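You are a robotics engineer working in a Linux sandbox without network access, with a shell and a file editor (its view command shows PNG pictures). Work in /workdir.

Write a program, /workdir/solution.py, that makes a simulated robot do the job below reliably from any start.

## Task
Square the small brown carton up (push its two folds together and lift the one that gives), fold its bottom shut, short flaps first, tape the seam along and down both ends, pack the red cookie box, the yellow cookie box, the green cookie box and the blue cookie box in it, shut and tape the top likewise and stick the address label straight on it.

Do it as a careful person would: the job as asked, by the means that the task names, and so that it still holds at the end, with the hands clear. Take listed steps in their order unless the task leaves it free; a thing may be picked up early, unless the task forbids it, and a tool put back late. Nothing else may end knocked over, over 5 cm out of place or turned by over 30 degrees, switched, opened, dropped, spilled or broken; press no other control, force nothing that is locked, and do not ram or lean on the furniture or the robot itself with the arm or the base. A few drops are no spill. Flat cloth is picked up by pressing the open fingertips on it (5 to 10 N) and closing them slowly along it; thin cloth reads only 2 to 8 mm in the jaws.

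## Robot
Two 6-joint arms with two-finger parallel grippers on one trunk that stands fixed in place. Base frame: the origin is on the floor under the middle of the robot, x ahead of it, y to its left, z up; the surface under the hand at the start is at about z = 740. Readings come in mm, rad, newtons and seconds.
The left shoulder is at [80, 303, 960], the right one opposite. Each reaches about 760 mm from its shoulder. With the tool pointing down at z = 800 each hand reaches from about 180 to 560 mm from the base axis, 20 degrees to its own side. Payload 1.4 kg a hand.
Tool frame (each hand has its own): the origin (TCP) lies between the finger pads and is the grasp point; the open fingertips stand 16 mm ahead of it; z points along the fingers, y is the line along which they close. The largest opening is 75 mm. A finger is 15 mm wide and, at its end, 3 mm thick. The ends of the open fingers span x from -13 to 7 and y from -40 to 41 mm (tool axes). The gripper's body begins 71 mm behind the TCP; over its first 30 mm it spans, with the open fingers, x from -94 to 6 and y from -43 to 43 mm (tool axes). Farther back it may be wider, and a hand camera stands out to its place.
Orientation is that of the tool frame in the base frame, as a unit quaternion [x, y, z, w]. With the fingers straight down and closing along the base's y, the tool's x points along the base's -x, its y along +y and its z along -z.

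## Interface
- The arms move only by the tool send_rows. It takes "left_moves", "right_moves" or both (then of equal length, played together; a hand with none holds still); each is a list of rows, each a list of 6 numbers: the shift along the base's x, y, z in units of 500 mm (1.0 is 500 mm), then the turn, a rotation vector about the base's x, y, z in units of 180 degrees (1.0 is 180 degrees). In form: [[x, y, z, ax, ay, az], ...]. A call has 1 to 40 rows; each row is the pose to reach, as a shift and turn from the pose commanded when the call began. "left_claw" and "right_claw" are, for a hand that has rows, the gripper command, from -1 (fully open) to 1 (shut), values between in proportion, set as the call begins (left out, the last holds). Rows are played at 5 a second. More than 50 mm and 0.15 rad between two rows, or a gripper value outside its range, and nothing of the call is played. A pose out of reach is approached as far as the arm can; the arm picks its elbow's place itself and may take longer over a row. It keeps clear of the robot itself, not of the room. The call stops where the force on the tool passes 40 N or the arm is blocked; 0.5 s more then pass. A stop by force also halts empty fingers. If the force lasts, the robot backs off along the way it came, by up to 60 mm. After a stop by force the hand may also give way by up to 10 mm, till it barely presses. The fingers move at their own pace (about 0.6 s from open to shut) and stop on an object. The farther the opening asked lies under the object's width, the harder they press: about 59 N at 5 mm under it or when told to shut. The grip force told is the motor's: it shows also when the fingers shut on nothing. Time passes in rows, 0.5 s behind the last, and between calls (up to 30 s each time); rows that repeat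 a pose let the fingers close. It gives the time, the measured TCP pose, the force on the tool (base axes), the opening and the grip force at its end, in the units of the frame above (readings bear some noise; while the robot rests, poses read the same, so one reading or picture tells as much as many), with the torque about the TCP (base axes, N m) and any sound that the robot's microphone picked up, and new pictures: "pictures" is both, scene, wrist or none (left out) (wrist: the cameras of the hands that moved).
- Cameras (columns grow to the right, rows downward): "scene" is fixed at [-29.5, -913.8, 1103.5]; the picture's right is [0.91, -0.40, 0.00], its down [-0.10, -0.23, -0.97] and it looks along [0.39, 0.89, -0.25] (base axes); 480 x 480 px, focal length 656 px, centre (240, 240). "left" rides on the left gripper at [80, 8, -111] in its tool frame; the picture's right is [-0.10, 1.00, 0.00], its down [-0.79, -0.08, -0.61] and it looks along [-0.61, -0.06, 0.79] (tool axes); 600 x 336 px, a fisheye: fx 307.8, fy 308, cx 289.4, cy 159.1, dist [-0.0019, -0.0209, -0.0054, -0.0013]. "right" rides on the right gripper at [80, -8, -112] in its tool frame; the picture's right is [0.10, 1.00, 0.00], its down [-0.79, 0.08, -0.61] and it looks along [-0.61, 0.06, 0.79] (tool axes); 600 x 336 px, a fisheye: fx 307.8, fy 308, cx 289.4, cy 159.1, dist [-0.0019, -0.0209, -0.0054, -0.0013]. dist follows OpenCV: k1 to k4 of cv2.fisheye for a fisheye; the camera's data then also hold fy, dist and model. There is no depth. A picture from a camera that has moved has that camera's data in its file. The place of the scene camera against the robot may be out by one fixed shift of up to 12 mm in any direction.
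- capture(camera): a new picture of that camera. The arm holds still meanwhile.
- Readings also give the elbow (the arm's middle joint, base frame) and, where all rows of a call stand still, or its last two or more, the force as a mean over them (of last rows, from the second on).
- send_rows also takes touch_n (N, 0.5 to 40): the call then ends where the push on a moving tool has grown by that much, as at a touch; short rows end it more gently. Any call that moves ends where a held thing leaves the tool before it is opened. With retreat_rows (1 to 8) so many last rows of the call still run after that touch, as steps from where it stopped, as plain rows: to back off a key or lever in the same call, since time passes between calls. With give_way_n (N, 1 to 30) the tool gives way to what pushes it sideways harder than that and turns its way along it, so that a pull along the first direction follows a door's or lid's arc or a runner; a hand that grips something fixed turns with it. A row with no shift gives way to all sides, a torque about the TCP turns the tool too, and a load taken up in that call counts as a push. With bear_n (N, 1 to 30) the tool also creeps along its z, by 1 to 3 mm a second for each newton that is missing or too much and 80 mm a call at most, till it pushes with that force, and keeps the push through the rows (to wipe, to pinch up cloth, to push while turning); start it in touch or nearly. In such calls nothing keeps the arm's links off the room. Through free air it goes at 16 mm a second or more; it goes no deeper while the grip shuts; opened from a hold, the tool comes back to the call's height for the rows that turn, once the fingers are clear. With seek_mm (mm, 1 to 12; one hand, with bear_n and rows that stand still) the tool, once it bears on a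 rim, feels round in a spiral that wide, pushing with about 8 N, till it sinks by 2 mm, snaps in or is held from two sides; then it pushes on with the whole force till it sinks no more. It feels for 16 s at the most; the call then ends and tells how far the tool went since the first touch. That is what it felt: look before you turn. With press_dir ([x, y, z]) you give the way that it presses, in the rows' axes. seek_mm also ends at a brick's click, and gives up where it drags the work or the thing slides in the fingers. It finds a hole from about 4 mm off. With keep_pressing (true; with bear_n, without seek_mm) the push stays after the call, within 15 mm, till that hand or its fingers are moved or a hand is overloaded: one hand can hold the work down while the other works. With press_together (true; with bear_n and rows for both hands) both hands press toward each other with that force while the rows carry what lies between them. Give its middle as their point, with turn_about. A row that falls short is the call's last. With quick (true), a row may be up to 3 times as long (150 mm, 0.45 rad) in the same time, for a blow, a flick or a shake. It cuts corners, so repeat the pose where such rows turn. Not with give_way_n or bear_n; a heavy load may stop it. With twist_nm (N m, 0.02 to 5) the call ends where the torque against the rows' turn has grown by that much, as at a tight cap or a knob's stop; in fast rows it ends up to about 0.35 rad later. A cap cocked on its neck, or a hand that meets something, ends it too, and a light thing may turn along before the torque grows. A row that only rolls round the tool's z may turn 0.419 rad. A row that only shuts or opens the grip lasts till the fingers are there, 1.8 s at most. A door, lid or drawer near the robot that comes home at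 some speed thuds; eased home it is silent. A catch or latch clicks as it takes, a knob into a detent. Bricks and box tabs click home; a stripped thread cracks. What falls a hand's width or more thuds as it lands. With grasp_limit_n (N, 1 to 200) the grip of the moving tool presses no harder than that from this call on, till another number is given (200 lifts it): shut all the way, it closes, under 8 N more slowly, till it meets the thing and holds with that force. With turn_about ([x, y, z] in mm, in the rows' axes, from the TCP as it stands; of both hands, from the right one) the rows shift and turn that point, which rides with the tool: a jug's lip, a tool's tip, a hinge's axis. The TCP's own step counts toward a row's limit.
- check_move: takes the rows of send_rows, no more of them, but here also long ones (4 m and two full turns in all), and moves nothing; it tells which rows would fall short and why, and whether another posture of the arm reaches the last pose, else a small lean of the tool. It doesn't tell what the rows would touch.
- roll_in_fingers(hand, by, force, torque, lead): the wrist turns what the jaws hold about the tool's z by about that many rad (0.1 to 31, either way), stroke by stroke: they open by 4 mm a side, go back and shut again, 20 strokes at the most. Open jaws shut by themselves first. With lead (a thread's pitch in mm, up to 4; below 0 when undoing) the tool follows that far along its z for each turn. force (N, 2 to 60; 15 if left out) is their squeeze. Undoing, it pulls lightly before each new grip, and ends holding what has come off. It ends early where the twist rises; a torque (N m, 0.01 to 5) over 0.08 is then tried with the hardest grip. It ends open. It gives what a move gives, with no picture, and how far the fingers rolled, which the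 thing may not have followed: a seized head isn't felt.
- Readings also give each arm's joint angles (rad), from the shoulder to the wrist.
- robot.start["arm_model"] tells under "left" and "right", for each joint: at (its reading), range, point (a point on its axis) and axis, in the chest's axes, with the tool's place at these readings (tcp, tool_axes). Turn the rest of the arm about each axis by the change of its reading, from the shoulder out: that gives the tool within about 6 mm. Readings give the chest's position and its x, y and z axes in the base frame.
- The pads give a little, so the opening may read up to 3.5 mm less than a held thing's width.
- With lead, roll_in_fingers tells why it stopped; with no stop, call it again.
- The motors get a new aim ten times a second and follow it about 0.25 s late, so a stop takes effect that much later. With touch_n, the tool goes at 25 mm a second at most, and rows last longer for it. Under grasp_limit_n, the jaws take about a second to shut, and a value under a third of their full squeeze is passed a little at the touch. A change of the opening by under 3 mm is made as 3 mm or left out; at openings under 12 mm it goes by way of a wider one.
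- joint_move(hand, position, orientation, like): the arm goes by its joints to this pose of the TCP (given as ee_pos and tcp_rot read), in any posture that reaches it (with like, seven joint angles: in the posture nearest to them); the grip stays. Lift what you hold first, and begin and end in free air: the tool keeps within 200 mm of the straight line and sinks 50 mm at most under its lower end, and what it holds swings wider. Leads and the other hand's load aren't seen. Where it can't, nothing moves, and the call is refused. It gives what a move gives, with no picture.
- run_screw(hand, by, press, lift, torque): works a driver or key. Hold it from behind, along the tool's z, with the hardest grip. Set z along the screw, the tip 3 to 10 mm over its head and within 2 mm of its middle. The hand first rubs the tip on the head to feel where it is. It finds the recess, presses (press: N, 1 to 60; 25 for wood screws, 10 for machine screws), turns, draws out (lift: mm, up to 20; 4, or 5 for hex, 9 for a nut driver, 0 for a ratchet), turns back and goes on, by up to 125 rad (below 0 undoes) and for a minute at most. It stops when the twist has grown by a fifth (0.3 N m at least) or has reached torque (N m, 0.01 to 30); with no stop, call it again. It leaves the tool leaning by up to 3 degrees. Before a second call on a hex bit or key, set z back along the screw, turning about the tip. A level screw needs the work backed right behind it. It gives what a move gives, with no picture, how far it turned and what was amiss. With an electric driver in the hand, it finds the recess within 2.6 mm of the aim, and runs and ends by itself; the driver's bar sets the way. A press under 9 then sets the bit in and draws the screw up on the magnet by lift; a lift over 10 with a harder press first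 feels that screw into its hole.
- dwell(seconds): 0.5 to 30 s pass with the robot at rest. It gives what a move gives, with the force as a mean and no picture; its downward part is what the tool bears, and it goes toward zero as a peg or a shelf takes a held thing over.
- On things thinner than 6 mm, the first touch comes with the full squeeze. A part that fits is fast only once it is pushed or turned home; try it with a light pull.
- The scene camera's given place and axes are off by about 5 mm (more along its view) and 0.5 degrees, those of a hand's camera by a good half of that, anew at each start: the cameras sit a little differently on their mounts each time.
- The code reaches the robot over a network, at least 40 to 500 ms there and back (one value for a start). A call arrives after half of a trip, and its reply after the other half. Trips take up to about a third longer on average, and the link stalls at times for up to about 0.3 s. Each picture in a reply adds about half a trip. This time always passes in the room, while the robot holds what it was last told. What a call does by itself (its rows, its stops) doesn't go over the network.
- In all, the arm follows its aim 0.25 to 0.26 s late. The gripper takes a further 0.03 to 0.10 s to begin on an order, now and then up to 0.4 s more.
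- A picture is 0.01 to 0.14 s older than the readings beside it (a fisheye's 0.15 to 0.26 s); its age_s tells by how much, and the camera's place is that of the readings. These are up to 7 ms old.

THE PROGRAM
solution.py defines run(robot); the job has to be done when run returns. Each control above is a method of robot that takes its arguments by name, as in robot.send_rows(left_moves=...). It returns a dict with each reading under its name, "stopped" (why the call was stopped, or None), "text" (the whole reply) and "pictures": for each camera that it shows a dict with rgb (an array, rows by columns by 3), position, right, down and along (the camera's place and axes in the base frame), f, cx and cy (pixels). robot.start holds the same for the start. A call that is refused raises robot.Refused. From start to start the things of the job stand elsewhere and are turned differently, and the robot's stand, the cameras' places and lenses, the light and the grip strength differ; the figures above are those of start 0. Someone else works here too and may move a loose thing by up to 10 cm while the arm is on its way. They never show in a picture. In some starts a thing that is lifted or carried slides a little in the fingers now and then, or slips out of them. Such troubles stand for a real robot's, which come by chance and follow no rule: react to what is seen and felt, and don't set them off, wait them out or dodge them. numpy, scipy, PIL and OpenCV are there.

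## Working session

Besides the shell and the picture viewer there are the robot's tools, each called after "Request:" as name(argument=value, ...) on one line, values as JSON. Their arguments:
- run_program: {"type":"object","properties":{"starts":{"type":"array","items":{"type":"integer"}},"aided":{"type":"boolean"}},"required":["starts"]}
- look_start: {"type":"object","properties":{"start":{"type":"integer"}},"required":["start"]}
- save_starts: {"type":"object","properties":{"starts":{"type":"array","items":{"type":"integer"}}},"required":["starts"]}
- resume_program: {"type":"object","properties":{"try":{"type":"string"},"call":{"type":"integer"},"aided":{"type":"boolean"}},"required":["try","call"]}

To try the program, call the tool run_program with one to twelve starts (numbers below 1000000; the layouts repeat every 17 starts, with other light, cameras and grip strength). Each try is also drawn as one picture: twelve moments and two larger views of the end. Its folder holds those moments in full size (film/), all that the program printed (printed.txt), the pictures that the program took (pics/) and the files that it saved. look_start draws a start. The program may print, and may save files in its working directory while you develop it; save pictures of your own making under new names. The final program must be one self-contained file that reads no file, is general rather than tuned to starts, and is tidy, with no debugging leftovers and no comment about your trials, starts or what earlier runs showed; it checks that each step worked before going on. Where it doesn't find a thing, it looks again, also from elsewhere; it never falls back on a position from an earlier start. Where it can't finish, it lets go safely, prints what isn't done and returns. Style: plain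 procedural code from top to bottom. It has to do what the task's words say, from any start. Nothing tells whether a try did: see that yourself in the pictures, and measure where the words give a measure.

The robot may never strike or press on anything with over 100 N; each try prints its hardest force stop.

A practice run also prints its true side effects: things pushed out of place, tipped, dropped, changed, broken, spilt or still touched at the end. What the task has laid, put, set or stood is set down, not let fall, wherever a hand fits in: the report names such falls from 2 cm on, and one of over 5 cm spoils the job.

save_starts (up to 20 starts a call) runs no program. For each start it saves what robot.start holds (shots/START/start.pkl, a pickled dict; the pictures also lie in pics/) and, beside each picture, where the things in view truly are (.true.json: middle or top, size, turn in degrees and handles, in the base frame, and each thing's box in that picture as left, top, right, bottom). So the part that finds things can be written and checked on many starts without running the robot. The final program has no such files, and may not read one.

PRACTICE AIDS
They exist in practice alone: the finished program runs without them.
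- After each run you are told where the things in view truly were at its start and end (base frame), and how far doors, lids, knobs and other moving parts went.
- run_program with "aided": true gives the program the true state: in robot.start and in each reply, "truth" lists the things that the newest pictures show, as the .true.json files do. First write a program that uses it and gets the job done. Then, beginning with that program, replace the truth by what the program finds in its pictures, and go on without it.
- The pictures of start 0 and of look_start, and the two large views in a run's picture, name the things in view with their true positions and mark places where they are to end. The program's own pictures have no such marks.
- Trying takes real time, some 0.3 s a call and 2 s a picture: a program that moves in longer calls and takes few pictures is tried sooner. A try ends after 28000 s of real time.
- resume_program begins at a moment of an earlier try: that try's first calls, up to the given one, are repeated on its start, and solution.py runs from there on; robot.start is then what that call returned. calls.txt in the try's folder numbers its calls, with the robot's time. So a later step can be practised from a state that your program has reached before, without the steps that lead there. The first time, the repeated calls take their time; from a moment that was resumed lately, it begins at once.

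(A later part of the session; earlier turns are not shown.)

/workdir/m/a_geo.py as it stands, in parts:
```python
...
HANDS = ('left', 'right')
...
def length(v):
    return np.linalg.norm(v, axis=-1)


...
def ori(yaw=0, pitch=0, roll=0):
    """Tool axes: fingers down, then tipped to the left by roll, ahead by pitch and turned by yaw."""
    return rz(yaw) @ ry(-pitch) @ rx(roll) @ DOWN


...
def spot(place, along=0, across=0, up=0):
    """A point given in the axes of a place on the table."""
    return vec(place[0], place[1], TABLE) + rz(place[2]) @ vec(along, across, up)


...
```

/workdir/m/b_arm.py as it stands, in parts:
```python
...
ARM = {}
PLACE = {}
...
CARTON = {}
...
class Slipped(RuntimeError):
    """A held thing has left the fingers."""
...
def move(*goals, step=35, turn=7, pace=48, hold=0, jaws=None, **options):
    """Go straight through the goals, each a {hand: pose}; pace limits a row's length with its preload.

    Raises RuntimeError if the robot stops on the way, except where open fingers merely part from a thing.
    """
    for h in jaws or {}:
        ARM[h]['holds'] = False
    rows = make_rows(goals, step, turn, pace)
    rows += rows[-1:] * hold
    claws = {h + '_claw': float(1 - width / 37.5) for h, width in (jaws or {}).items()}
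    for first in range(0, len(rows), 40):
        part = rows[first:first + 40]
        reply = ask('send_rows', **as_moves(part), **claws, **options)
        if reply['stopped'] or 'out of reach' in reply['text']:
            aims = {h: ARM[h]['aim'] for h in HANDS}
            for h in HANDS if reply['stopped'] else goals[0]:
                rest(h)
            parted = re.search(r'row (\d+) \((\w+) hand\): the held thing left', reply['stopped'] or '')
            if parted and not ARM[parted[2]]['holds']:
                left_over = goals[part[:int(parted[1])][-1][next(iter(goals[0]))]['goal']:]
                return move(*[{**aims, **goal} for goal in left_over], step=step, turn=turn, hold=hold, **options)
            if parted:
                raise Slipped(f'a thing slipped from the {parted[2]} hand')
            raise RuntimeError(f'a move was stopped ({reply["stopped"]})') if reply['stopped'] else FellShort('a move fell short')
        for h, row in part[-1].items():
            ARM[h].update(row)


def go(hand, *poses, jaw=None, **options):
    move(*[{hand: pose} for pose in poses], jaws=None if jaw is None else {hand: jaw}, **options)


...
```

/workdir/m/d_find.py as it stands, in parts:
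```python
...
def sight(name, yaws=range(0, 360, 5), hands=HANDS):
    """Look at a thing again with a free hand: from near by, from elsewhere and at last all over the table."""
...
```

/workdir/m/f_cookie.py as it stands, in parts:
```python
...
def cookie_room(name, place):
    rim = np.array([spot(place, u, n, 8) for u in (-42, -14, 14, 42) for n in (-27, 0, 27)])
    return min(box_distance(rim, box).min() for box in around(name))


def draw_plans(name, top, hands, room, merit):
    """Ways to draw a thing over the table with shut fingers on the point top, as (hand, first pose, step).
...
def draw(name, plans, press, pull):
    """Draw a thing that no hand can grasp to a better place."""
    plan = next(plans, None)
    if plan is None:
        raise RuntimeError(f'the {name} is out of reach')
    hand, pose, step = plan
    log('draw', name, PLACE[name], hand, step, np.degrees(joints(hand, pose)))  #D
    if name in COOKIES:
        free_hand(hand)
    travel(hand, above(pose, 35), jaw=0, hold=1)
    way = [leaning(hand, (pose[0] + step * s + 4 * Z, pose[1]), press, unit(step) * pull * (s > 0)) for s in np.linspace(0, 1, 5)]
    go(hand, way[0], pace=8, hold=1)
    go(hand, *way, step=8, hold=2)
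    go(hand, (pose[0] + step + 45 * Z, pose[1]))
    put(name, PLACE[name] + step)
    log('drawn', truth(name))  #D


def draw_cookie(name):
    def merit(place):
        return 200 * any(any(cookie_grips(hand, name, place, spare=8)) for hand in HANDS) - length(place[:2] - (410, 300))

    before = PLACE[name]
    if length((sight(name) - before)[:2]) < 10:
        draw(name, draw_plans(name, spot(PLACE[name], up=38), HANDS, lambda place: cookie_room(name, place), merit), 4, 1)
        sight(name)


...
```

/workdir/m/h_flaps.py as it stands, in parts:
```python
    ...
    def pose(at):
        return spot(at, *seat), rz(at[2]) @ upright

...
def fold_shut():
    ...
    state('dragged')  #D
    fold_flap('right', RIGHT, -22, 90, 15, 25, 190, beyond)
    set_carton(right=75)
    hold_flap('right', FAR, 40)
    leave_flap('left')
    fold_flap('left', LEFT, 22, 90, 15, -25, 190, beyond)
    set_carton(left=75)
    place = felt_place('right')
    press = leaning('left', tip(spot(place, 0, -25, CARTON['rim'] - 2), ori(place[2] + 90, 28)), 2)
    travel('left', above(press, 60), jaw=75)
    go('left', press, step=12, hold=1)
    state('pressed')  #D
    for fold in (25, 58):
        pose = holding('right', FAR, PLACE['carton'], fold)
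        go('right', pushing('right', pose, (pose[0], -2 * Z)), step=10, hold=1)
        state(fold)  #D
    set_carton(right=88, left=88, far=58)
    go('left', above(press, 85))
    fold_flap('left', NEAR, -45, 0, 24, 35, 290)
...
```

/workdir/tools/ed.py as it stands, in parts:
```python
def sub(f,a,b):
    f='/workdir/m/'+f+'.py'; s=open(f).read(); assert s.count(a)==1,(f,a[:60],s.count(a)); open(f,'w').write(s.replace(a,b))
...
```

```bash
cd /workdir; cat m/i_tape.py
```

```text
# ---------------------------------------------------------------- taping

def on_gun(place, grip):
    """Pose of the hand that has this grip on the lying gun."""
    return spot(place, *grip[0][:2], 29), rz(place[2]) @ grip[1]


def taping_grip():
    return vec(-40, -18, 0), ori(180, 12 if CARTON['rim'] > 150 else 4)


def grip_fits(place, grip, spare):
    pose = on_gun(place, grip)
    return fits('right', (pose, above(pose, 55)), 60, ('gun',), spare, spare)


def lying_gun(place):
    return carried((spot(place, up=29), rz(place[2])), GUN_BALLS)


def gun_room(place, zone=()):
    """Distance of the lying gun from all other things, from the boxes of a zone and from the table's edge."""
    balls = lying_gun(place)
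    found = [(box_distance(balls[:, :3], box) - balls[:, 3]).min() for box in around('gun') + list(zone)]
    return min(found + [on_table(vec(*spot(place, u, n)[:2], 0)) + 20 for u, n in ((-20, 0), (120, -40))])


def gun_places(near, zone=()):
    """Free places at which the right hand can grip the gun for taping, those near a place first."""
    places = np.random.default_rng(0).uniform((200, -620, -180), (600, -100, 180), (5000, 3))
    off = np.abs(wrap(places[:, 2] - yaw_of((places[:, :2] - shoulder('right')[:2]).T)))
    places = places[(off > 60) & (off < 135)]
    for place in places[np.argsort(length(places[:, :2] - near[:2]) + np.abs(wrap(places[:, 2] - near[2])))]:
        if gun_room(place, zone) > 18 and grip_fits(place, taping_grip(), 9):
            yield place


def gun_drag(start, goal):
    """Poses in which the right hand drags the gun by its handle from start to goal; None if it cannot."""
    step = vec(*(goal - start)[:2], wrap(goal[2] - start[2]))
    room = min(12, gun_room(start) - 2, gun_room(goal) - 2)
    ways = ([start + step * s + bow * 4 * s * (1 - s) for s in np.linspace(0, 1, 10)]
            for bow in (0, 30 * Y, -30 * Y, 60 * Y, 60 * (Y - X), 60 * (Y + X)))
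    way = next((way for way in ways if all(gun_room(place) > room for place in way[1:-1])), [])
    for pitch in (10, 0, 20, -10, 30, -20, 40) if way else ():
        poses = [on_gun(place, (vec(pitch * .8 - 82, -18, 0), ori(0, pitch))) for place in way]
        if fits('right', poses + [above(poses[0], 55), above(poses[-1], 55)], 60, ('gun',), 6):
            return poses
    return None


def grasp_gun(seat):
    """Shut the right hand on the gun's handle; False if the gun has moved or was missed."""
    before = PLACE['gun']
    travel('right', above(on_gun(before, seat), 55), jaw=60, hold=1)
    if not confirm('gun', [look('right')], before) or length((PLACE['gun'] - before)[:2]) > 20:
        return False
    pose = on_gun(PLACE['gun'], seat)
    go('right', above(pose, 35), pose, step=12, hold=1)
    if 17 < grip('right', 0) < 27:
        return True
    leave_gun()
    return False


def leave_gun():
    grip('right', 60)
    drop_load('right')
    go('right', above(aim('right'), 55))


@contextmanager
def gun_may_slip():
    """Open the hand and look for the gun if it slips out."""
    try:
        yield
    except Slipped:
        log('gun lost', truth('gun'))  #D
        PLACE['gun'] = vec(*where('right')[0][:2], 0)
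        SOLID.pop('gun', None)
        grip('right', 60)
        drop_load('right')
        sight('gun', hands=['right'])


def drag_gun(plans, towards=(380, -300)):
    """Drag the gun by the first of these (poses, goal); where there is none, draw it towards a point by its hub."""
    place, plan = PLACE['gun'], next((plan for plan in plans if plan[0]), None)
    if plan is None:
        return draw('gun', draw_plans('gun', spot(place, 14, -3, 56), ['right'], gun_room,
                                      lambda place: -3 * length(place[:2] - towards)), 8, 4)
    poses, goal = plan
    with gun_may_slip():
        if grasp_gun(((poses[0][0] - spot(place, up=29)) @ rz(place[2]), rz(-place[2]) @ poses[0][1])):
            go('right', *[pushing('right', above(pose, 2), (pose[0], 2 * Z)) for pose in poses], step=15, turn=5, hold=2)
            put('gun', goal)
            leave_gun()
            log('dragged gun', goal, truth('gun'))  #D


def watch_gun():
    """See by its red hub how far the gun has slid and tipped in the fingers, and note that in the grip."""
    def misses(x):
        G = R @ turn.T @ ry(x[2])
        start, ways = (eye(view)[0] - p) @ G + at - (35 + x[0], 8 + x[1], 26), rays(view, edge[edge[:, 1] > 2]) @ G
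        return np.r_[3 * (length(start - ways * start[2] / ways[:, 2:]) - 36.5), x / 10]

    drop_load('right')
    view, (p, R), (at, turn) = look('right'), where('right'), taping_grip()
    blobs = cv2.findContours((colour_share(view, 'red') > .5).astype(np.uint8), cv2.RETR_EXTERNAL, cv2.CHAIN_APPROX_NONE)[0]
    if max(map(cv2.contourArea, blobs), default=0) < 4000:
        raise Slipped('the tape gun slipped from the hand')
    edge = cv2.convexHull(max(blobs, key=cv2.contourArea))[:, 0]
    seat = least_squares(misses, np.zeros(3), loss='cauchy')
    GUN['seats'] += [seat.x] * int(np.median(np.abs(seat.fun)) < 1)
    slid = GUN['seats'][-1] - GUN['seats'][0] if GUN['seats'] else np.zeros(3)
    log('seat', seat.x, np.median(np.abs(seat.fun)), slid)  #D
    far = length(slid * (1, 0, 2))
    hold_gun((at - X * slid[0], ry(-slid[2]) @ turn) if far > 3 else (at, turn))
    return far


def raise_gun():
    """Lift the gripped gun upright to the right end wall; if it has slid far by then, lay it down again."""
    GUN.update(taken=PLACE['gun'], seats=[], lead=np.zeros(3), skew=0)
    watch_gun()
    del SOLID['gun']
    go('right', gun_pose(spot(PLACE['gun'], *ROLLER[:2], 85), rz(PLACE['gun'][2])), step=12, hold=1)
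    gunstate('lifted')  #D
    travel('right', taping_goals([(-160, -54, 78, 0, 0)])[0]['right'])
    if watch_gun() > 7:
        put_gun_down(GUN['taken'])


def take_gun():
    """Take the gun up with the taping grip, first turning it on the table so that the wrist can."""
    for _ in range(10):
        place = sight('gun', hands=['right'])
        if not grip_fits(place, taping_grip(), 3):
            drag_gun((gun_drag(place, goal), goal) for goal in gun_places(place))
        elif grasp_gun(taping_grip()):
            with gun_may_slip():
                raise_gun()
        if ARM['right']['holds']:
            return
    raise RuntimeError('the tape gun could not be taken')


def put_gun_down(place):
    hold_gun(GUN['grip'])
    roller = spot(place, *ROLLER[:2], 29)
    with gun_may_slip():
        travel('right', gun_pose(roller + 56 * Z, rz(place[2])), hold=1)
        go('right', gun_pose(roller + 4 * Z, rz(place[2])), on_gun(place, GUN['grip']), step=8, hold=2)
        put('gun', place)
        leave_gun()
    log('gun down', place, truth('gun'))  #D


def park_gun():
    """Lay the gun down clear of where the carton is turned over, ready to be taken again."""
    drop_load('right')
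    poses = [squeezing(TURNING_PLACE, *point)['right'] for point in ((105, 105, 140), (70, -75, 105), (88, -75, 124))]
    hand = np.concatenate([body('right', joints('right', pose), 0)[2] for pose in poses])
    goal = max(gun_places(GUN['taken'], [block((410, 0, 0), (0, 0, 0), (230, 270, 200))]), default=GUN['taken'],
               key=lambda place: min(ball_gap(hand, lying_gun(place)), 15) + min(gun_room(place), 40) / 4)
    put_gun_down(goal)
    if length((PLACE['gun'] - goal)[:2]) > 30:
        take_gun()
        put_gun_down(goal)


def drags_home(place, within):
    """Drags to where the gun was found, or to places within this distance of it, the nearest first."""
    steps = [0 * X] + [far * heading(yaw) for far in (15, 28, 55, 90) if far < within for yaw in (0, 180, -90, 90)]
    goals = [GUN['home'] + step + yaw * Z for step in steps for yaw in (0, -9, 9)]
    return ((gun_drag(place, goal), goal) for goal in goals if gun_room(goal) > 0)


def lay_gun_down():
    drop_load('right')
    put_gun_down(next((place for place in gun_places(GUN['home']) if any(poses for poses, _ in drags_home(place, 20))), GUN['taken']))


def return_gun():
    """Drag the gun back to where it was found."""
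    for _ in range(6):
        place = sight('gun')
        off = length((place - GUN['home'])[:2])
        if abs(wrap(place[2] - GUN['home'][2])) > 18:
            drag_gun(drags_home(place, 100))
        elif off > 36:
            drag_gun(drags_home(place, off - 15), GUN['home'][:2])
        else:
            return make_way('right')
    raise RuntimeError('the tape gun could not be put back')


def taping_goals(path, holder=None):
    """Goals for points (along, height, lift, push, press) of the roller's way to the left, measured from the seam's middle.

    holder is the pose and the force with which the left hand keeps the carton still.
    """
    place = PLACE['carton']
    way = -heading(place[2])
    goals = []
    for along, height, lift, push, press in path:
        roller = spot(place, *vec(-along, 0, CARTON['rim'] + 3 + height) + GUN['lead'])
        goals.append({'right': gun_pose(roller, gun_axes(place[2] + 180 + GUN['skew'], lift), push * way - press * Z)})
        if holder:
            goals[-1]['left'] = leaning('left', *holder, -.7 * push * way)
    return goals


def roll(*path, holder=None, step=5, hold=1):
    """Roll along a path and lead the gun by what it lags where it is free; gives how far along and how high it is."""
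    move(*taping_goals(path, holder), step=step, hold=hold)
    watch_gun()
    along, height, _, push, press = path[-1]
    place, (p, R) = PLACE['carton'], where('right')
    felt = (p + R @ ((ROLLER - GUN['grip'][0]) @ GUN['grip'][1]) - spot(place, up=CARTON['rim'] + 3)) @ rz(place[2])
    GUN['lead'] = np.clip(GUN['lead'] + .55 * (vec(-along, 0, height) - felt) * (push == 0, 1, press == 0), -15, 15)
    gunstate(path[-1])  #D
    return -felt[0], felt[2]


def unrolled():
    """Whether tape has been heard to unroll, and not to tear."""
    sounds = heard()
    return 'rip' in sounds and 'snap' not in sounds


def start_tape(lid):
    """Stick the tape's end to the right end wall and roll it up and on to the seam; False if it did not take or tore."""
    depth = -60 if CARTON['rim'] > 150 else -54
    for along in (-145, -130, -119):
        roll((along, depth, 78, 0, 0))
    heard()
    for push in (1.5, 3, 4.5, 5.5, 6.5):
        roll((-114.5, depth, 78, push, 0), holder=lid, hold=int(push) + 1)
        if push > 4 and 'rip' in heard():
            break
    roll((-114.5, depth + 8, 76, min(push, 5), 0), holder=lid, step=3)
    heard()
    for height, lift in ((-33, 70), (-15, 63)):
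        roll((-114.5, height, lift, min(push, 5), 0), holder=lid, step=4)
    if not unrolled():
        return False
    if not any(roll((-114.5, 0, 60, 1.5, 0), (-111, height, 58, 1, 0), (-90, height, 56, 0, 0), holder=lid)[0] > -101
               for height in (9, 14, 19)):
        raise RuntimeError('the tape gun did not get over the edge')
    move(*taping_goals([(-90, 11.5, 56, 0, press) for press in (2, 4, 6, 7.5)]), hold=2)
    if roll((-52, 11.5, 56, 0, 7.5))[1] < -9:
        raise RuntimeError('the roller does not rest on the seam')
    return unrolled()


def sent_balls(hand, pose):
    """Balls of an arm where the robot's own guard takes it to be at this pose."""
    return np.concatenate(body(hand, joints(hand, pose) + pose[2] - ARM[hand]['offset'])) - np.r_[ARM[hand]['base'], 0]


def crossing_plans(path):
    """Skews of the gun and holds on the seam behind it, those that leave most room between the crossed arms first."""
    holds = np.random.default_rng(0).uniform((10, -45, -25, 20, -15), (70, 10, 5, 38, 0), (200, 5))
    holds = [tip(spot(PLACE['carton'], along, across, CARTON['rim'] + 4), ori(*angles)) for along, across, *angles in holds]
    holders = [(pose, 9) for pose in holds if min(slack('left', pose), slack('left', above(pose, 30))) > 3]
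    plans = []
    for GUN['skew'] in range(-6, 11, 2):
        poses = [goal['right'] for goal in taping_goals(path)]
        if min(slack('right', (pose[0] + 7 * Y, pose[1])) for pose in poses) < 2:
            continue
        right = np.array([sent_balls('right', pose) for pose in poses])
        right[:, 5:10, 3] += 20
        for holder in holders:
            gap = ball_gap(sent_balls('left', leaning('left', *holder)), right).min()
            plans.append((min(gap, 20 + gap / 5) - 1.5 * abs(GUN['skew']), GUN['skew'], holder))
    GUN['skew'] = 0
    log('plans', [(round(p[0]), p[1]) for p in sorted(plans, key=lambda plan: -plan[0])[:30:6]])  #D
    return [plan[1:] for plan in sorted(plans, key=lambda plan: -plan[0])[:30:3]]


def end_tape():
    """Roll over the left edge and down that wall, with the left hand on the tape behind the gun, and cut.

    Gives False if the tape tore on the way.
    """
    def roll_on(*path, hold):
        for GUN['lead'] in (GUN['lead'], checked_lead):
            with suppress(FellShort):
                return roll(*path, holder=holder, hold=hold)

    down = [(114.5, -16, 30, -4, 0), (114.5, -35, 29, -4, 0)]
    cuts = [(114.5, -54, lift, -4, 0) for lift in (28, 40, 46, 51, 56)]
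    away = [(114.5, -54, 46, 0, 0), (130, -54, 42, 0, 0)]
    roll((99, 11.5, 42, 0, 1.5), (110, 8, 43, 0, .5), (118, -3, 42, 0, 0), (118, -16, 39, 0, 0))
    for GUN['skew'], holder in crossing_plans(down + cuts + away):
        roll((118, -16, 30, 0, 0))
        if route('left', joints('left', aim('left')), joints('left', above(holder[0], 30)), opening('left'), 12):
            travel('left', above(holder[0], 30))
            goals, checked_lead = taping_goals(down + cuts + away, holder), GUN['lead']
            if allowed(*goals, {**goals[-1], 'left': above(holder[0], 40)}):
                break
    else:
        raise RuntimeError('the left hand cannot steady the carton behind the gun')
    go('left', leaning('left', *holder), step=10, pace=12, hold=1)
    for point in down:
        roll_on(point, hold=2)
    whole = unrolled()
    for point in cuts:
        if 'snap' not in NOW['sounds']:
            roll_on(point, hold=3)
    roll_on(*away, hold=1)
    go('left', holder[0], above(holder[0], 40))
    make_way('left', 12)
    if 'snap' not in heard():
        raise RuntimeError('the tape was not cut')
    GUN['skew'] = 0
    roll((135, 45, 55, 0, 0), (-130, 55, 60, 0, 0), step=25, hold=0)
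    return whole


def tape_shows():
    """The tape is much more colourful than the card beside it."""
    place, view = sight_carton('left'), NOW['view']
    lines = [pixels(view, np.array([spot(place, u, s * n, CARTON['rim'] + 3) for u in range(-85, 86, 10) for s in (1, -1)]))
             for n in (10, 50)]
    seam, card = (np.average(sample(view['saturation'], at), weights=sample(view['open'], at) + 1e-9) for at in lines)
    log('tape', seam, card)  #D
    make_way('left')
    return seam > 1.25 * card


def roll_tape(lid):
    """Roll one strip up the right end wall, along the seam and down the left one; False if it is not whole."""
    if not start_tape((lid, 14)):
        roll((-135, 55, 62, 0, 0), step=20)
        return False
    go('left', lid, *[(lid[0] - heading(PLACE['carton'][2]) * back + Z * up, lid[1]) for back, up in ((20, 30), (180, 60))])
    make_way('left', 12)
    for along, lift in ((-10, 50), (40, 45), (88, 40)):
        roll((along, 11.5, lift, 0, 7.5), step=8)
    return end_tape() & tape_shows()


def tape_seam():
    """Tape the flaps that the left hand keeps down, if need be anew."""
    for _ in range(4):
        lid = lid_pose(PLACE['carton'], -66, 14, 0, 56, 39)
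        if length(aim('left')[0] - lid[0]) > 40:
            travel('left', above(lid[:2], 35), jaw=56)
            go('left', lid, step=10, hold=1)
        if not ARM['right']['holds']:
            take_gun()
        with gun_may_slip():
            if roll_tape(aim('left')):
                return
    raise RuntimeError('the tape does not lie along the seam')
```

```bash
cd /workdir; cat m/g_open.py m/j_pack.py m/k_label.py
```

```text
# ---------------------------------------------------------------- squaring the carton up

def work_x():
    """How far ahead the carton is worked on: as far as the leaflet leaves room."""
    edge = np.array([vec(125, y, TABLE) for y in range(-180, 260, 40)])
    return max([x for x in range(380, 421, 5) if box_distance(edge + X * x, SOLID['leaflet'][0]).min() > 22] + [375])


def anchor_pose(place, push=0, back=0, slant=35, height=1):
    """The left fingers on or just over the table, against the fold that stays down."""
    point = spot(place, -179 - back, 0, height)
    force = push * (heading(place[2]) - .2 * Z * (height < 2))
    return pushing('left', tip(point, ori(place[2] + 90, 8, -slant)), (point, force))


def lifter_pose(place, angle, push=0, press=0, back=0, roll=9):
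    """The right fingers at the fold that gives, with the short wall raised by this angle.

    One finger rests on top, and the first roll sets how far below it the other one meets the fold.
    """
    sin, cos = np.sin(np.radians(angle)), np.cos(np.radians(angle))
    height = 150 * sin + np.interp(angle, (10, 40), (10.4 - roll / 2, -5))
    point = spot(place, 25 + 150 * cos + max(-1, (3 - 11 * cos) / max(sin, .3)) + back, 0, max(height, 1))
    R = ori(place[2] + 90, np.interp(angle, (5, 50), (4, 12)), np.interp(angle, (0, 14), (roll, 30)))
    return pushing('right', tip(point + 14 * R[:, 1], R), (point, -heading(place[2]) * push - Z * press))


def slide_flat(goal):
    """One stroke toward the goal, with the fingertips of both hands pressed on the flat carton."""
    start = PLACE['flat']
    turn = np.clip(wrap(goal[2] - start[2]), -50, 50)

    def point(hand, s, height):
        return spot((*(start + (goal - start) * s)[:2], turn * (s - .5)), np.interp(start[0], (260, 400), (55, -15)),
                    95 * SIDE[hand], height)

    def poses(s, height, press=0, pull=0):
        both = {}
        for hand in HANDS:
            at = point(hand, s, height)
            R = ori(turn * (s - .5), np.interp(at[0], (300, 500), (-5, 35)), -10 * SIDE[hand])
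            both[hand] = pushing(hand, tip(at, R), (at, pull * unit(point(hand, s + .01, height) - at) - press * Z))
        return both

    for hand in HANDS:
        travel(hand, poses(0, 45)[hand], jaw=0)
    move(poses(0, 12, 6), pace=7, hold=1)
    move(*[poses(s, 12, 6, 3) for s in np.linspace(0, 1, 6)], step=12, turn=4, hold=2)
    state('slid')  #D
    move(poses(1, 12, 4), poses(1, 70))
    put('flat', (*goal[:2], start[2] + turn))


def opening_place():
    """A place for the flat carton at which the right hand is clear of the tape gun."""
    places = [vec(work_x(), y, -90) for y in range(0, 121, 10)]
    ignore = COOKIES + ('flat', 'table', 'arm')
    return next((place for place in places if fits('right', [lifter_pose(place, 0, back=25)], 28, ignore, 6)), places[-1])


def lay_flat_straight():
    """Clear the cookie boxes away and slide the flat carton to where both hands get at its folds."""
    goal = opening_place()
    if on_table(goal * (1, 0, 1) - 175 * Y) < -20:
        raise RuntimeError('the table does not stand in front of both arms')
    turns = np.linspace(0, wrap(PLACE['flat'][2] - goal[2]), 13)
    make_room([block((410, 0, 0), (0, 0, 0), (280, 520, 100)), block(goal, (-220, 15, 0), (100, 130, 100))]
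              + [block(goal + turn * Z, (0, 0, 0), (360, 260, 100)) for turn in turns])
    for _ in range(8):
        place = sight('flat', PLACE['flat'][2] + np.arange(-60, 61, 4))
        if length((place - goal)[:2] * (1.5, 1)) < 18 and abs(wrap(place[2] - goal[2])) < 6:
            return
        slide_flat(goal)
    raise RuntimeError('the flat carton could not be laid straight')


def lying_carton(x):
    """Boxes of the open tube; x is the place of the flat carton and the angle of its short walls."""
    lean = heading(x[2]) * np.cos(np.radians(x[3])) + Z * np.sin(np.radians(x[3]))
    ends = [(spot(x, u, 0, 3) + 75 * lean, rz(x[2]) @ ry(-x[3]), vec(75, 122, 1.5)) for u in (-176.5, 26.5)]
    return ends + [(spot(x, -75, 0, z) + up * lean, rz(x[2]), vec(100, 125, 1.5)) for z, up in ((1.5, 0), (4.5, 150))]


def crack_open(slant, roll, most):
    """Push the folds together and lift the one that gives; where the carton stays shut, lay it down again."""
    place = PLACE['flat']

    def poses(angle, push=0, press=0, back=0):
        return {'left': anchor_pose(place, push, back, slant), 'right': lifter_pose(place, angle, push, press, back, roll)}

    for hand, width in zip(HANDS, (0, 28)):
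        travel(hand, above(poses(0, back=13)[hand], 35), jaw=width)
    move(poses(0, back=13), poses(0, 0, 1.5, 13), poses(0, 3, 1.5), poses(0, 7, 1.5), step=6, hold=1)
    for angle, push, press in ((4, 7, 0), (4, 11, 0), (5, 15, 0), (7, most, 0), (14, 13, 1), (22, 9, 1.5), (35, 7, 2), (48, 5, 2.5)):
        move(poses(angle, push, press), step=6, hold=1)
        state((angle, push))  #D
    lag = [where(hand)[0] - aim(hand)[0] for hand in HANDS]
    log('crack', (lag[1] - lag[0]) @ heading(place[2]))  #D
    if -20 < (lag[1] - lag[0]) @ heading(place[2]) < 11:
        return True
    move(poses(25, 5), poses(1, 2), poses(1, back=13), step=10)
    move({hand: above(aim(hand), 60) for hand in HANDS})
    return False


def bend_past_square():
    """Swing the opened carton on beyond square and let it spring back."""
    start, end = PLACE['flat'], vec(work_x(), -20, -90)
    for share, height, angle, push, press in ((0, 3, 65, 4, 3), (.1, 6, 80, 3, 3), (1, 7, 85, 2.5, 3), (1, 7, 96, 2.5, 8)):
        place = start + (end - start) * share
        move({'left': anchor_pose(place, push + share, height=height), 'right': lifter_pose(place, angle, push, press)}, step=10, hold=1)
        state(angle)  #D
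    go('left', above(anchor_pose(place, back=50), 70), above(anchor_pose(place, back=90), 170))
    go('right', *[lifter_pose(place, angle, 1, press) for angle, press in ((108, 7), (120, 6), (130, 6), (139, 6))], step=10, hold=14)
    state(139)  #D
    go('right', *[lifter_pose(place, angle) for angle in (135, 120, 105, 92)], above(lifter_pose(place, 88, back=40), 30), step=10)
    state('off')  #D
    PLACE['flat'], SOLID['flat'] = place, lying_carton((*place, 85))


def tube_shows():
    """Look whether the carton stands open as a tube, and note where."""
    place, views = PLACE['flat'], []
    guesses = [(*spot(place, -slid)[:2], place[2], angle) for slid in (0, 20, 40) for angle in (84, 72)]
    for offset in ((-190, -150, 230), (-160, -130, 270), (-80, -200, 250)):
        views += look_from('right', spot(place, -60, -60, 80), vec(*offset), earlier=views)
        if len(views) > 1:
            x, share = max((fit(views, 'brown', lying_carton, guess, vec(10, 10, 5, 10), lambda x: around('flat')) for guess in guesses),
                           key=lambda found: found[1])
            log('tube', x, share, miss('flat', x))  #D
            if share > .55 and x[3] > 65:
                PLACE['flat'], SOLID['flat'], CARTON['angle'] = x[:3], lying_carton(x), x[3]
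                return True
    return False


def square_up():
    for style in ((35, 9, 18), (38, 12, 21), (35, 6, 21), (35, 30, 25), (42, 9, 25), (42, 30, 28)):
        lay_flat_straight()
        if crack_open(*style):
            bend_past_square()
            if tube_shows():
                return
    raise RuntimeError('the flat carton did not open')


def stand_on_its_top():
    """Take the tube by its upper bottom flap, swing it upright in the air and set it down bottom up."""
    place, angle = PLACE['flat'], np.radians(CARTON['angle'])
    start = spot(place, 150 * np.cos(angle) - 45, -98, 5 + 150 * np.sin(angle))
    tipped = start + heading(place[2] + 90) * 70 + Z * 85
    CARTON.update(rim=175, folds=[0, 0, 0, 0])
    goal = vec(388, -15, -90)
    end = hinge_of(goal, FAR, -30)

    def pose(point, lean=57, share=0):
        return pinch('right', point + (end - tipped) * (share, share, 0), (place[2] + 90) * (1 - share), lean, 38, 0)

    travel('right', behind(pose(start + 4 * Z), 58), jaw=70)
    go('right', pose(start + 4 * Z), step=15, hold=1)
    go('right', pose(start + 20 * Z + 8 * X), pose(tipped), jaw=13, step=15)
    if not .4 < grip('right', 0) < 10:
        raise RuntimeError('the fingers missed the flap')
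    state('pinched')  #D
    del SOLID['flat']
    go('right', *[pose(tipped + Z * up, lean, share) for up, lean, share in ((30, 57, 0), (55, 38, .3), (50, 20, .7), (18, 4, 1))],
       step=20, turn=5, hold=1)
    state('turned')  #D
    go('right', pinch('right', end, 0, 0, 38, 44), step=8, hold=1)
    state('down')  #D
    shift('right', Z * (where('right')[0] - aim('right')[0] - 6))
    set_carton(goal)


# ---------------------------------------------------------------- turning the carton over and packing it

# Fingertips along, across and above the carton's middle, and the hand's roll, on the way down to a near or far corner.
WAYS_IN = {NEAR: ((28, 0, 219, 14), (42, -11, 140, 2), (50, -18, 90, 0), (52, -21, 60, 0), (53, -22, 32, 0)),
           FAR: ((28, 8, 219, 14), (42, 24, 140, 15), (50, 35, 90, 17), (52, 40, 62, 17), (53, 41, 42, 17))}
TURNING_PLACE = vec(425, 0, -90)
PACKING_PLACE = vec(362, 88, -124)


def squeezing(place, height, turn, half, force=0):
    """Both hands' shut fingers nearly level against the end walls, rolled by turn."""
    poses = {}
    for hand in HANDS:
        inward = heading(place[2]) * SIDE[hand]
        z = unit(inward + .22 * heading(place[2] + 90) - .19 * Z)
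        point = spot(place, up=height) - inward * half
        R = rotation(-SIDE[hand] * z * np.radians(turn)) @ axes(z, -Z)
        poses[hand] = pushing(hand, tip(point, R), (point, force * inward))
    return poses


def turn_over():
    """Squeeze the carton between both hands, roll it over in the air and stand it on its taped bottom."""
    place, end = sight_carton('right'), TURNING_PLACE
    for hand, pose in squeezing(place, 105, 105, 135).items():
        travel(hand, pose, jaw=0)
    move(squeezing(place, 105, 105, 108), step=6, hold=1)
    move(squeezing(place, 105, 105, 105, 8), step=1, hold=3)
    state('squeezed')  #D
    move(squeezing(end, 163, 105, 105, 8), step=12, hold=1)
    state('lifted')  #D
    if length(behind(where('left'), -16)[0] - behind(where('right'), -16)[0]) < 190:
        raise RuntimeError('the carton slid from between the hands')
    move(*[squeezing(end, 163, turn, 105, 8) for turn in range(75, -76, -30)], step=12, turn=5, hold=1)
    state('rolled')  #D
    move(squeezing(end, 70, -75, 105, 8), step=8, hold=2)
    state('down')  #D
    move(squeezing(end, 70, -75, 108), squeezing(end, 88, -75, 124), step=4)
    CARTON.update(rim=101, folds=[0, 0, 0, 0])
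    set_carton(end)
    for hand in HANDS:
        make_way(hand)


def packing_poses(end, row):
    """The way down into the corner between two walls; the camera passes over the flap at that end."""
    place = felt_place('right')
    return [tip(spot(place, along if end == RIGHT else -along, across, up), rz(place[2]) @ rx(roll) @ ori(180 - end, PACK_PITCH))
            for along, across, up, roll in WAYS_IN[row]]


def put_in(name, end, row):
    """Take a cookie box, lower it into a corner of the carton, let go, and see where it has got to."""
    if not take_cookie('left', name, next(packing_grips(name, PLACE[name], 4)), packing_poses(end, row)[0]):
        return
    poses = packing_poses(end, row)
    with suppress(Slipped):
        go('left', *poses[1:], step=14, turn=4, hold=2)
    log(name, truth(name)); state('in')  #D
    grip('left', 61)
    drop_load('left')
    go('left', *[pose for pose in poses[:0:-1] if pose[0][2] > aim('left')[0][2]], poses[0], step=14, turn=4, hold=1)
    PLACE[name], score = locate([look('left')], [(name, 44, 1, 0, 0, 10, 24)], spot(PLACE['carton']), 72, range(0, 180, 20))
    log(name, truth(name), score); state('out')  #D
    if score < .25:
        sight(name)


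def pack():
    """Draw the carton to where the left hand reaches both its ends, and put the cookie boxes in."""
    corners = [(LEFT, NEAR), (LEFT, FAR), (RIGHT, NEAR), (RIGHT, FAR)]
    for _ in range(20):
        name = max((name for name in COOKIES if name in SOLID), key=lambda name: packable(name, PLACE[name], 4))
        if not ARM['right']['holds']:
            make_way('left')
            sight_carton('right')
            hold_flap('right', FAR, 50)
            drag_carton('right', PACKING_PLACE)
            sight_carton('left')
        elif not packable(name, PLACE[name], 4):
            rearrange(name, lambda place, margin: packable(name, place, 4 + margin / 4))
        else:
            put_in(name, *corners[0])
            if name not in SOLID or box_distance(spot(PLACE[name]), block(PLACE['carton'], (0, 0, 0), (200, 150, 10))) < 0:
                SOLID.pop(name, None)
                del corners[0]
            if not corners:
                return
    raise RuntimeError(f'the {name} cookie box could not be packed')


# ---------------------------------------------------------------- the label

def label_pose(hand, point, yaw, slope, seat=(0, 0, 0)):
    """Pose that pinches the label's free end at this point; the label runs on toward the yaw and slopes down.

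    seat is how the label is shifted and turned in the fingers.
    """
    R = rz(yaw) @ ry(slope)
    return tip(point - R @ vec(*seat[:2], 0), R @ rz(-seat[2]) @ axes(X, -SIDE[hand] * Y))


def peel_label():
    """Pinch the label's free end and peel it off the feeder; gives the hand that did."""
    def pose(hand):
        return label_pose(hand, spot(PLACE['label'], -42, 0, 75), PLACE['label'][2], 40)

    for _ in range(4):
        place = sight('label', PLACE['label'][2] + np.arange(-60, 61, 4))
        hand = max(HANDS, key=lambda hand: slack(hand, pose(hand)))
        make_way(OTHER[hand])
        travel(hand, above(behind(pose(hand), 40), 30), jaw=44, hold=1)
        if confirm('label', [look(hand)], place):
            go(hand, behind(pose(hand), 30), pose(hand), step=15, hold=2)
            grip(hand, 16)
            grip(hand, 0)
            go(hand, above(pose(hand), 75), step=8)
            go(hand, above(pose(hand), 130))
            ARM[hand]['load'] = np.array([(x, -12 * SIDE[hand], z, 25) for x in (-20, 20) for z in (55, 95)])
            log('peeled', truth('label'))  #D
            return hand
    raise RuntimeError('the label could not be taken')


def lay_label(hand):
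    """Touch the label's hanging end down on the carton, lower the rest and draw the fingers out; False if it is not held."""
    def pose(rise, slope, up=0, back=0):
        place, arm = PLACE['carton'], 97 * heading(rise)
        point = spot(place, SIDE[hand] * (59 - arm[0] - back), -27, CARTON['rim'] + 3 + arm[1] + up)
        return label_pose(hand, point, place[2] + 90 - 90 * SIDE[hand], slope, seat)

    def hanging(x):
        p, R = behind(where(hand), -16)
        R = R @ axes(X, -SIDE[hand] * Y).T @ rz(x[2]) @ ry(x[3])
        return [(p + R @ vec(42 + x[0], x[1], 0), R, vec(57, 38, .1))]

    seat = vec(0, 0, 0, 11)
    sight_carton(OTHER[hand])
    make_way(OTHER[hand])
    travel(hand, pose(51, 40, 30, -50), hold=1)
    drop_load(hand)
    SOLID['hanging'] = hanging(seat)
    views = look_from(OTHER[hand], hanging(seat)[0][0], vec(0, -110 * SIDE[hand], 220), 40)
    del SOLID['hanging']
    make_way(OTHER[hand])
    if views:
        seat, share = fit(views, 'grey', hanging, seat, vec(4, 4, 5, 2), lambda x: [])
        log('hangs', seat, share, truth('label'), tcarton())  #D
        if share < .25:
            return False
    go(hand, pose(51, 40, 20), *[pose(*point) for point in ((51, 40), (40, 38), (25, 35), (12, 32), (4, 30))], step=6, hold=2)
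    go(hand, pose(4, 30, 7, -4), jaw=16, hold=2)
    go(hand, pose(4, 30, 7, 36), step=4)
    go(hand, pose(4, 30, 60, 50))
    log('laid', truth('label'), tcarton())  #D
    return True


def press_label(hand):
    """Press the label down spot by spot."""
    place = PLACE['carton']
    poses = []
    for along in range(-48, 49, 24):
        pose = tip(spot(place, along * -SIDE[hand], -31, CARTON['rim'] + 4), ori(place[2] + 90 - 90 * SIDE[hand], 20))
        poses += [above(pose, 20), pose] + [leaning(hand, pose, 6)] * 3 + [above(pose, 20)] * 2
    travel(hand, poses[0], jaw=44)
    go(hand, *poses, step=12)
    place = sight_carton(hand)
    label, share = fit([NOW['view']], 'grey', blocks(((0, -31, CARTON['rim'] + 3), (114, 76, .2))), place, vec(10, 10, 6), blocks())
    log('pressed', label - place, share, truth('label'), tcarton())  #D
    make_way(hand)
    if share < .25 or abs(label[2] - place[2]) > 10:
        raise RuntimeError('the label does not lie straight on the carton')


def stick_label():
    for _ in range(3):
        with suppress(Slipped):
            hand = peel_label()
            if lay_label(hand):
                return press_label(hand)
        for hand in HANDS:
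            grip(hand, 75)
            drop_load(hand)
    raise RuntimeError('the label did not come along')
```

```bash
cd /workdir; grep -H "! stopped" runs/1[2-4][0-9]*/log.txt | grep -v "held thing" | cut -c1-170 | head -20; echo; grep -H "held thing" runs/1[3-4][0-9]*/log.txt | cut -c1-130 | awk -F: '{print $1}' | uniq -c | wc -l; grep -h "held thing" runs/1[3-4][0-9]*/log.txt | head -2
```

```text
runs/120_start13/log.txt:#446 ! stopped in row 1 (right hand): the force on the tool passed its limit at 40 N (the readings are from after the stop); the commanded pose i
runs/128_start25/log.txt:#78 ! stopped in row 4 (left hand): the force on the tool passed its limit at 40 N (the readings are from after the stop); the commanded pose is 
runs/129_start20/log.txt:#158 ! stopped in row 9 (right hand): the force on the tool passed its limit at 40 N (the readings are from after the stop); the commanded pose i
runs/134_start33/log.txt:#531 ! stopped in row 1 (right hand): the force on the tool passed its limit at 40 N (the readings are from after the stop); the commanded pose i
runs/141_start72/log.txt:#201 ! stopped in row 6 (left hand): the force on the tool passed its limit at 40 N (the readings are from after the stop); the commanded pose is

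31
#219 ! stopped in row 2 (right hand): the held thing left the tool; the commanded pose is now the measured one
#112 ! stopped in row 4 (right hand): the held thing left the tool; the commanded pose is now the measured one
```

```bash
cd /workdir; cat > /tmp/e.py <<'E'
exec(open('tools/ed.py').read())
sub('h_flaps',"spot(place, 0, -25, CARTON['rim'] - 2), ori(place[2] + 90, 28)), 2)","spot(place, 0, -19, CARTON['rim'] - 2), ori(place[2] + 90, 24)), 2)")
sub('h_flaps',"go('left', press, step=12, hold=1)","go('left', press, step=8, hold=1)")
sub('f_cookie',"(pose[0] + step * s + 4 * Z, pose[1])","(pose[0] + step * s - 2 * Z, pose[1])")
sub('f_cookie',"""    if length((sight(name) - before)[:2]) < 10:
        draw(name, draw_plans(name, spot(PLACE[name], up=38), HANDS, lambda place: cookie_room(name, place), merit), 4, 1)
        sight(name)
""","""    sight(name)
    for press in (4, 9):
        if length((PLACE[name] - before)[:2]) < 10:
            draw(name, draw_plans(name, spot(PLACE[name], up=38), HANDS, lambda place: cookie_room(name, place), merit), press, 1)
            sight(name)
""")
sub('b_arm',"""    Raises RuntimeError if the robot stops on the way, except where open fingers merely part from a thing.
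""","""    Raises RuntimeError if the robot stops on the way, except where open fingers merely part from a thing,
    and where a careful move touches down too hard, which is tried once more at a creep.
""")
sub('b_arm',"""            parted = re.search(r'row (\\d+) \\((\\w+) hand\\): the held thing left', reply['stopped'] or '')
            if parted and not ARM[parted[2]]['holds']:
                left_over = goals[part[:int(parted[1])][-1][next(iter(goals[0]))]['goal']:]
                return move(*[{**aims, **goal} for goal in left_over], step=step, turn=turn, hold=hold, **options)
            if parted:
                raise Slipped(f'a thing slipped from the {parted[2]} hand')
""","""            stop = re.search(r'row (\\d+) \\((\\w+) hand\\): the (held thing|force)', reply['stopped'] or '')
            row, hand, cause = stop.groups() if stop else (None, None, None)
            if cause == 'held thing' and ARM[hand]['holds']:
                raise Slipped(f'a thing slipped from the {hand} hand')
            if cause == 'held thing' or cause == 'force' and step < 25 and pace > 4:
                left_over = goals[part[:int(row)][-1][next(iter(goals[0]))]['goal']:]
                creep = dict(pace=4, jaws=jaws) if cause == 'force' else dict(pace=pace)
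                return move(*[{**aims, **goal} for goal in left_over], step=step, turn=turn, hold=hold, **creep, **options)
""")
E
cat tools/ed.py; python3 /tmp/e.py; cat m/d_find.py
```

```text
def sub(f,a,b):
    f='/workdir/m/'+f+'.py'; s=open(f).read(); assert s.count(a)==1,(f,a[:60],s.count(a)); open(f,'w').write(s.replace(a,b))
def fn(f,name,new):
    "replace a whole function"
    import re
    f='/workdir/m/'+f+'.py'; s=open(f).read(); m=re.search(r'^def %s\(.*?\n\n\n'%name,s,re.S|re.M); assert m,name
    open(f,'w').write(s[:m.start()]+(new.strip('\n')+'\n\n\n' if new else '')+s[m.end():])
def add(f,new): open('/workdir/m/'+f+'.py','a').write(new.strip('\n')+'\n\n\n')
# ---------------------------------------------------------------- finding the things

COOKIES = ('red', 'yellow', 'green', 'blue')
SURE = .42


def flat_carton(place):
    """Boxes of the flat carton; the place is its middle, and its yaw points to the fold that gives."""
    boxes = [block(place, (u, 0, z), size) for u, z, size in (
        (-75, 1.5, (194, 250, 3)), (75, 9.7, (194, 250, 3)), (-75, 3, (200, 100, 6)), (75, 8.2, (200, 100, 6)))]
    return boxes + [(spot(place, u, 0, z), rz(place[2]) @ ry(-2), vec(72, 122, 1.5)) for u, z in ((-100, 7.1), (100, 4.1))]


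def leaflet(place):
    """The leaning leaflet with its prop; the place is its middle, and its yaw points to its back."""
    return [(spot(place, 0, 0, 133), rz(place[2]) @ ry(36), vec(6, 215, 168)), block(place, (50, 0, 65), (100, 430, 130))]


def blocks(*parts):
    return lambda place: [block(place, centre, size) for centre, size in parts]


def red_of_gun(place):
    hub = [(spot(place, 35, 8, 55), rz(place[2] + yaw), vec(36.5, 15.1, 1)) for yaw in range(0, 180, 45)]
    return hub + [block(place, (-91, -18, 29), (124, 22, 26))]


# How each thing looks: a pattern of patches to locate it, the colour and shape to fit, its other parts, its bulk.
KINDS = {
    'flat': dict(pattern=[('brown', 8, 2, 0, 0, 350, 250)] + [('brown', 8, -.2, 195 * s, 0, 30, 250) for s in (1, -1)]
                 + [('brown', 8, -.2, 0, 145 * s, 350, 30) for s in (1, -1)],
                 colour='brown', shape=flat_carton, rest=blocks(), bulk=blocks(((0, 0, 6), (350, 250, 12)))),
    'gun': dict(pattern=[('red', 35, 2, -91, -18, 120, 20), ('red', 56, 2, 35, 8, 52, 52), ('red', 35, -.3, -175, -18, 20, 20)]
                + [('brown', 56, .3, 35 + u, 8 + n, 14, 14) for u, n in ((46, 0), (-46, 0), (0, 46), (0, -46))],
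                colour='red', shape=red_of_gun, rest=blocks(((28, 8, 27), (124, 90, 53))),
                bulk=blocks(((-88, -18, 22), (132, 26, 44)), ((30, 8, 29), (122, 112, 58)), ((118, -35, 29), (72, 60, 58)))),
    'label': dict(pattern=[('pale', 75, 3, 0, 0, 112, 74), ('pale', 75, -1, 71, 0, 22, 110)]
                  + [('pale', 75, -1, 14, 49 * s, 88, 16) for s in (1, -1)] + [('grey', 75, 1, 26, 0, 116, 116)],
                  colour='pale', shape=blocks(((0, 0, 75), (114, 76, .2))), rest=blocks(),
                  bulk=blocks(((26, 0, 37), (118, 120, 75)), ((0, 0, 75), (114, 76, 2)))),
    'leaflet': dict(pattern=[('brown', z, w, u, n, 30, b) for z, u, row in ((190, 41, (155, 50, -55, -160)), (115, -13, (155, 50, -55)),
                                                                          (40, -68, (102, -104)))
                             for middle in row for w, n, b in ((1, middle, 50), (-.4, middle - 55, 16), (-.4, middle + 55, 16))],
                    bulk=leaflet),
    **{name: dict(pattern=[('grey', 38, 1.5, 0, 0, 44, 26)] + [(name, 38, 1, u, n, 10, 14) for u in (-28, 28) for n in (-18, 18)]
                  + [('brown', 38, .4, 39 * s, 0, 4, 48) for s in (1, -1)]
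                  + [(name, 38, -.4, 0, 34 * s, 60, 8) for s in (1, -1)],
                  colour=name, shape=blocks(((0, 0, 19), (70, 54, 38))), searches=(22, 12, 7, 6),
                  rest=blocks(((38.6, 0, 19), (7, 54, 38)), ((-38.6, 0, 19), (7, 54, 38))),
                  bulk=blocks(((0, 0, 19), (84, 54, 38)))) for name in COOKIES},
}


def put(name, place):
    PLACE[name] = vec(place[0], place[1], wrap(place[2]))
    SOLID[name] = KINDS[name]['bulk'](place)


def around(name):
    """Boxes of all other things."""
    return [box for other in set(SOLID) - {name, 'table', 'unknown', 'wall'} for box in SOLID[other]]


def confirm(name, views, place, sure=SURE):
    """Fit a thing to the views from about this place and note where it is; False if it does not show."""
    kind = {'spread': (10, 10, 10), 'searches': (22, 12, 6, 4), **KINDS[name]}
    share = 1
    if 'shape' in kind:
        place, share = fit(views, kind['colour'], kind['shape'], np.r_[place, 0][:len(kind['spread'])], vec(*kind['spread']),
                           lambda x: kind['rest'](x) + around(name), kind['searches'])
    log(name, place, share, miss(name, place))  #D
    if share > sure:
        put(name, place)
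    return share > sure


def find(name, views, centre, radius, yaws=range(0, 360, 5)):
    place, score = locate(views, KINDS[name]['pattern'], centre, radius, yaws)
    if score < .45 - .25 * (name == 'carton'): log('weak', name, place, score)  #D
    return score > KINDS[name].get('least', .2) and confirm(name, views, place)


def calibrate(views, place):
    """Find the joint offsets and camera mounts with which all views agree on the flat carton."""
    def shape(x):
        for hand, part in zip(HANDS, x[3:].reshape(2, -1)):
            q = solve(hand, vec(350, 300 * SIDE[hand], 850), DOWN)
            base = frames(hand, q)[-1][0] - frames(hand, q + part[:6])[-1][0] + part[12:]
            ARM[hand].update(offset=part[:6].copy(), mount=part[6:12].copy(), base=base)
        return flat_carton(x)

    per_arm = np.r_[np.radians([.7, .7, .7, 2.5, 2.5, 2.5]), 2, 2, 2, np.radians([.3, .3, .3]), 2.5, 2.5, 2.5]
    x, share = fit(views, 'brown', shape, np.r_[place, np.zeros(30)], np.r_[30, 30, 8, per_arm, per_arm],
                   lambda x: SOLID['trunk'], (45, 25, 12, 6, 4))
    shape(x)
    for hand in HANDS:
        ARM[hand]['aim'] = where(hand) + (0,)
    return x[:3], share


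def right_way_round(views, place):
    """The flat carton's place or its half turn, whichever has the dark slots between the upper flaps."""
    def slot_light(place):
        points = np.array([[spot(place, u, s * n, 10) for u in range(-33, -16, 2)] for s in (1, -1) for n in range(58, 118, 6)])
        lines = np.concatenate([sample(view['light'], at)[sample(view['open'], at).min(1) > .99]
                                for view in views for at in [pixels(view, points)]])
        return (lines.min(1) - lines.max(1)).sum() / (len(lines) + 1)

    return min((place, place + (0, 0, 180)), key=slot_light)


def sweep(hand):
    """Views of this hand's side of the table from high up."""
    views = []
    for swing, reach, yaw in ((25, 270, 95), (25, 270, 25), (-5, 260, -5), (-5, 400, -5), (-35, 400, -35), (-45, 280, -45)):
        travel(hand, (shoulder(hand) + heading(SIDE[hand] * swing) * reach + Z * 5, ori(SIDE[hand] * yaw)), jaw=75, hold=1)
        views.append(look(hand))
    return views


def table_views(hands):
    views = []
    for hand in hands:
        for other in set(hands) - {hand}:
            make_way(other)
        for x, y in ((300, 430), (520, 350), (520, 80), (330, 120)):
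            views += look_from(hand, vec(x, y * SIDE[hand], TABLE), vec(-100, 0, 330))
    return views


def near_views(target, hands, fewest):
    """Yields a growing list of views that the nearest of these hands takes of a point."""
    hand, *others = sorted(hands, key=lambda hand: length(target - shoulder(hand)))
    for other in others:
        make_way(other)
    views = []
    for turn in (0, 60, -60):
        views += look_from(hand, target, heading(yaw_of(shoulder(hand) - target) + turn) * 130 + Z * 300, earlier=views)
        if views and (len(views) >= fewest or turn < 0):
            yield views


def sight(name, yaws=range(0, 360, 5), hands=HANDS):
    """Look at a thing again with a free hand: from near by, from elsewhere and at last all over the table."""
    hands = [hand for hand in hands if not ARM[hand]['holds']]
    for lost in (False, True):
        place = locate(table_views(hands), KINDS[name]['pattern'], (400, 50), 640, yaws)[0] if lost else PLACE[name]
        target = spot(place, up=KINDS[name].get('top', 0) * .6)
        if any(find(name, views, target, 150, yaws) for views in near_views(target, hands, KINDS[name].get('views', 1))):
            return PLACE[name]
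    raise RuntimeError(f'the {name} was not found')


def survey():
    """Look the table over, calibrate both arms on the flat carton and note where everything lies."""
    SOLID['unknown'] = [block((0, 0, 0), (0, 0, 45), (3000, 3000, 90))]
    SOLID['unknown'] += [leaflet((*heading(yaw)[:2] * 620, yaw))[0] for yaw in (-20, 15, 50)]
    SOLID['wall'] = [block((0, 0, 0), (0, 800 * s, 500), (3000, 400, 1000)) for s in (1, -1)]
    views = []
    for hand in reversed(HANDS):
        make_way(OTHER[hand])
        views += sweep(hand)
    place, score = locate(views, KINDS['flat']['pattern'], (400, 100), 320, range(0, 180, 4))
    if score < .3:
        raise RuntimeError('the flat carton was not found')
    middle = spot(place)
    for hand in HANDS:
        qs = np.concatenate([viewpoints(hand, middle, middle + heading(yaw) * 150 + Z * 290, 70)[0] for yaw in range(0, 360, 72)])
        chosen = [read_joints(hand)]
        for _ in range(9):
            chosen.append(qs[length((qs[:, None] - chosen) * (1, 1, 1, 1, 1, .5)).min(1).argmax()])
        for q in sorted(chosen[1:], key=lambda q: q[5]):
            if route(hand, joints(hand, aim(hand)), q, 75, 20):
                travel(hand, pose_at(hand, q), hold=1)
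                views.append(look(hand))
        make_way(hand)
    place, share = calibrate(views, right_way_round(views, calibrate(views, place)[0]))
    log('cal', place, share, miss('flat', place))  #D
    for h in HANDS: log(h, np.degrees(ARM[h]['offset']), ARM[h]['base'], ARM[h]['mount'][:3], np.degrees(ARM[h]['mount'][3:]))  #D
    put('flat', place)
    for name in ('leaflet', 'gun', 'label') + COOKIES:
        PLACE[name] = place
        yaws = PLACE['leaflet'][2] + np.arange(-85, 86, 5) if name == 'label' else range(0, 360, 5)
        if not find(name, views, (400, 50), 640, yaws):
            sight(name, yaws)
    del SOLID['unknown']
    mark_table()


def mark_table():
    """Note the part of the table that may be used: it runs along the leaflet and reaches as far as the things lie."""
    boxes = [box for name in PLACE for box in SOLID[name]]
    near, right, _ = ((mark_points(boxes, edge_marks(boxes))[0] - spot(PLACE['leaflet'])) @ rz(PLACE['leaflet'][2])).min(0)
    ROOM['top'] = block(PLACE['leaflet'], (near / 2, right + 520, 0), (-near, 1040, 2000))
    GUN['home'] = PLACE['gun']


def on_table(place):
    return -box_distance(spot(place), ROOM['top'])
```

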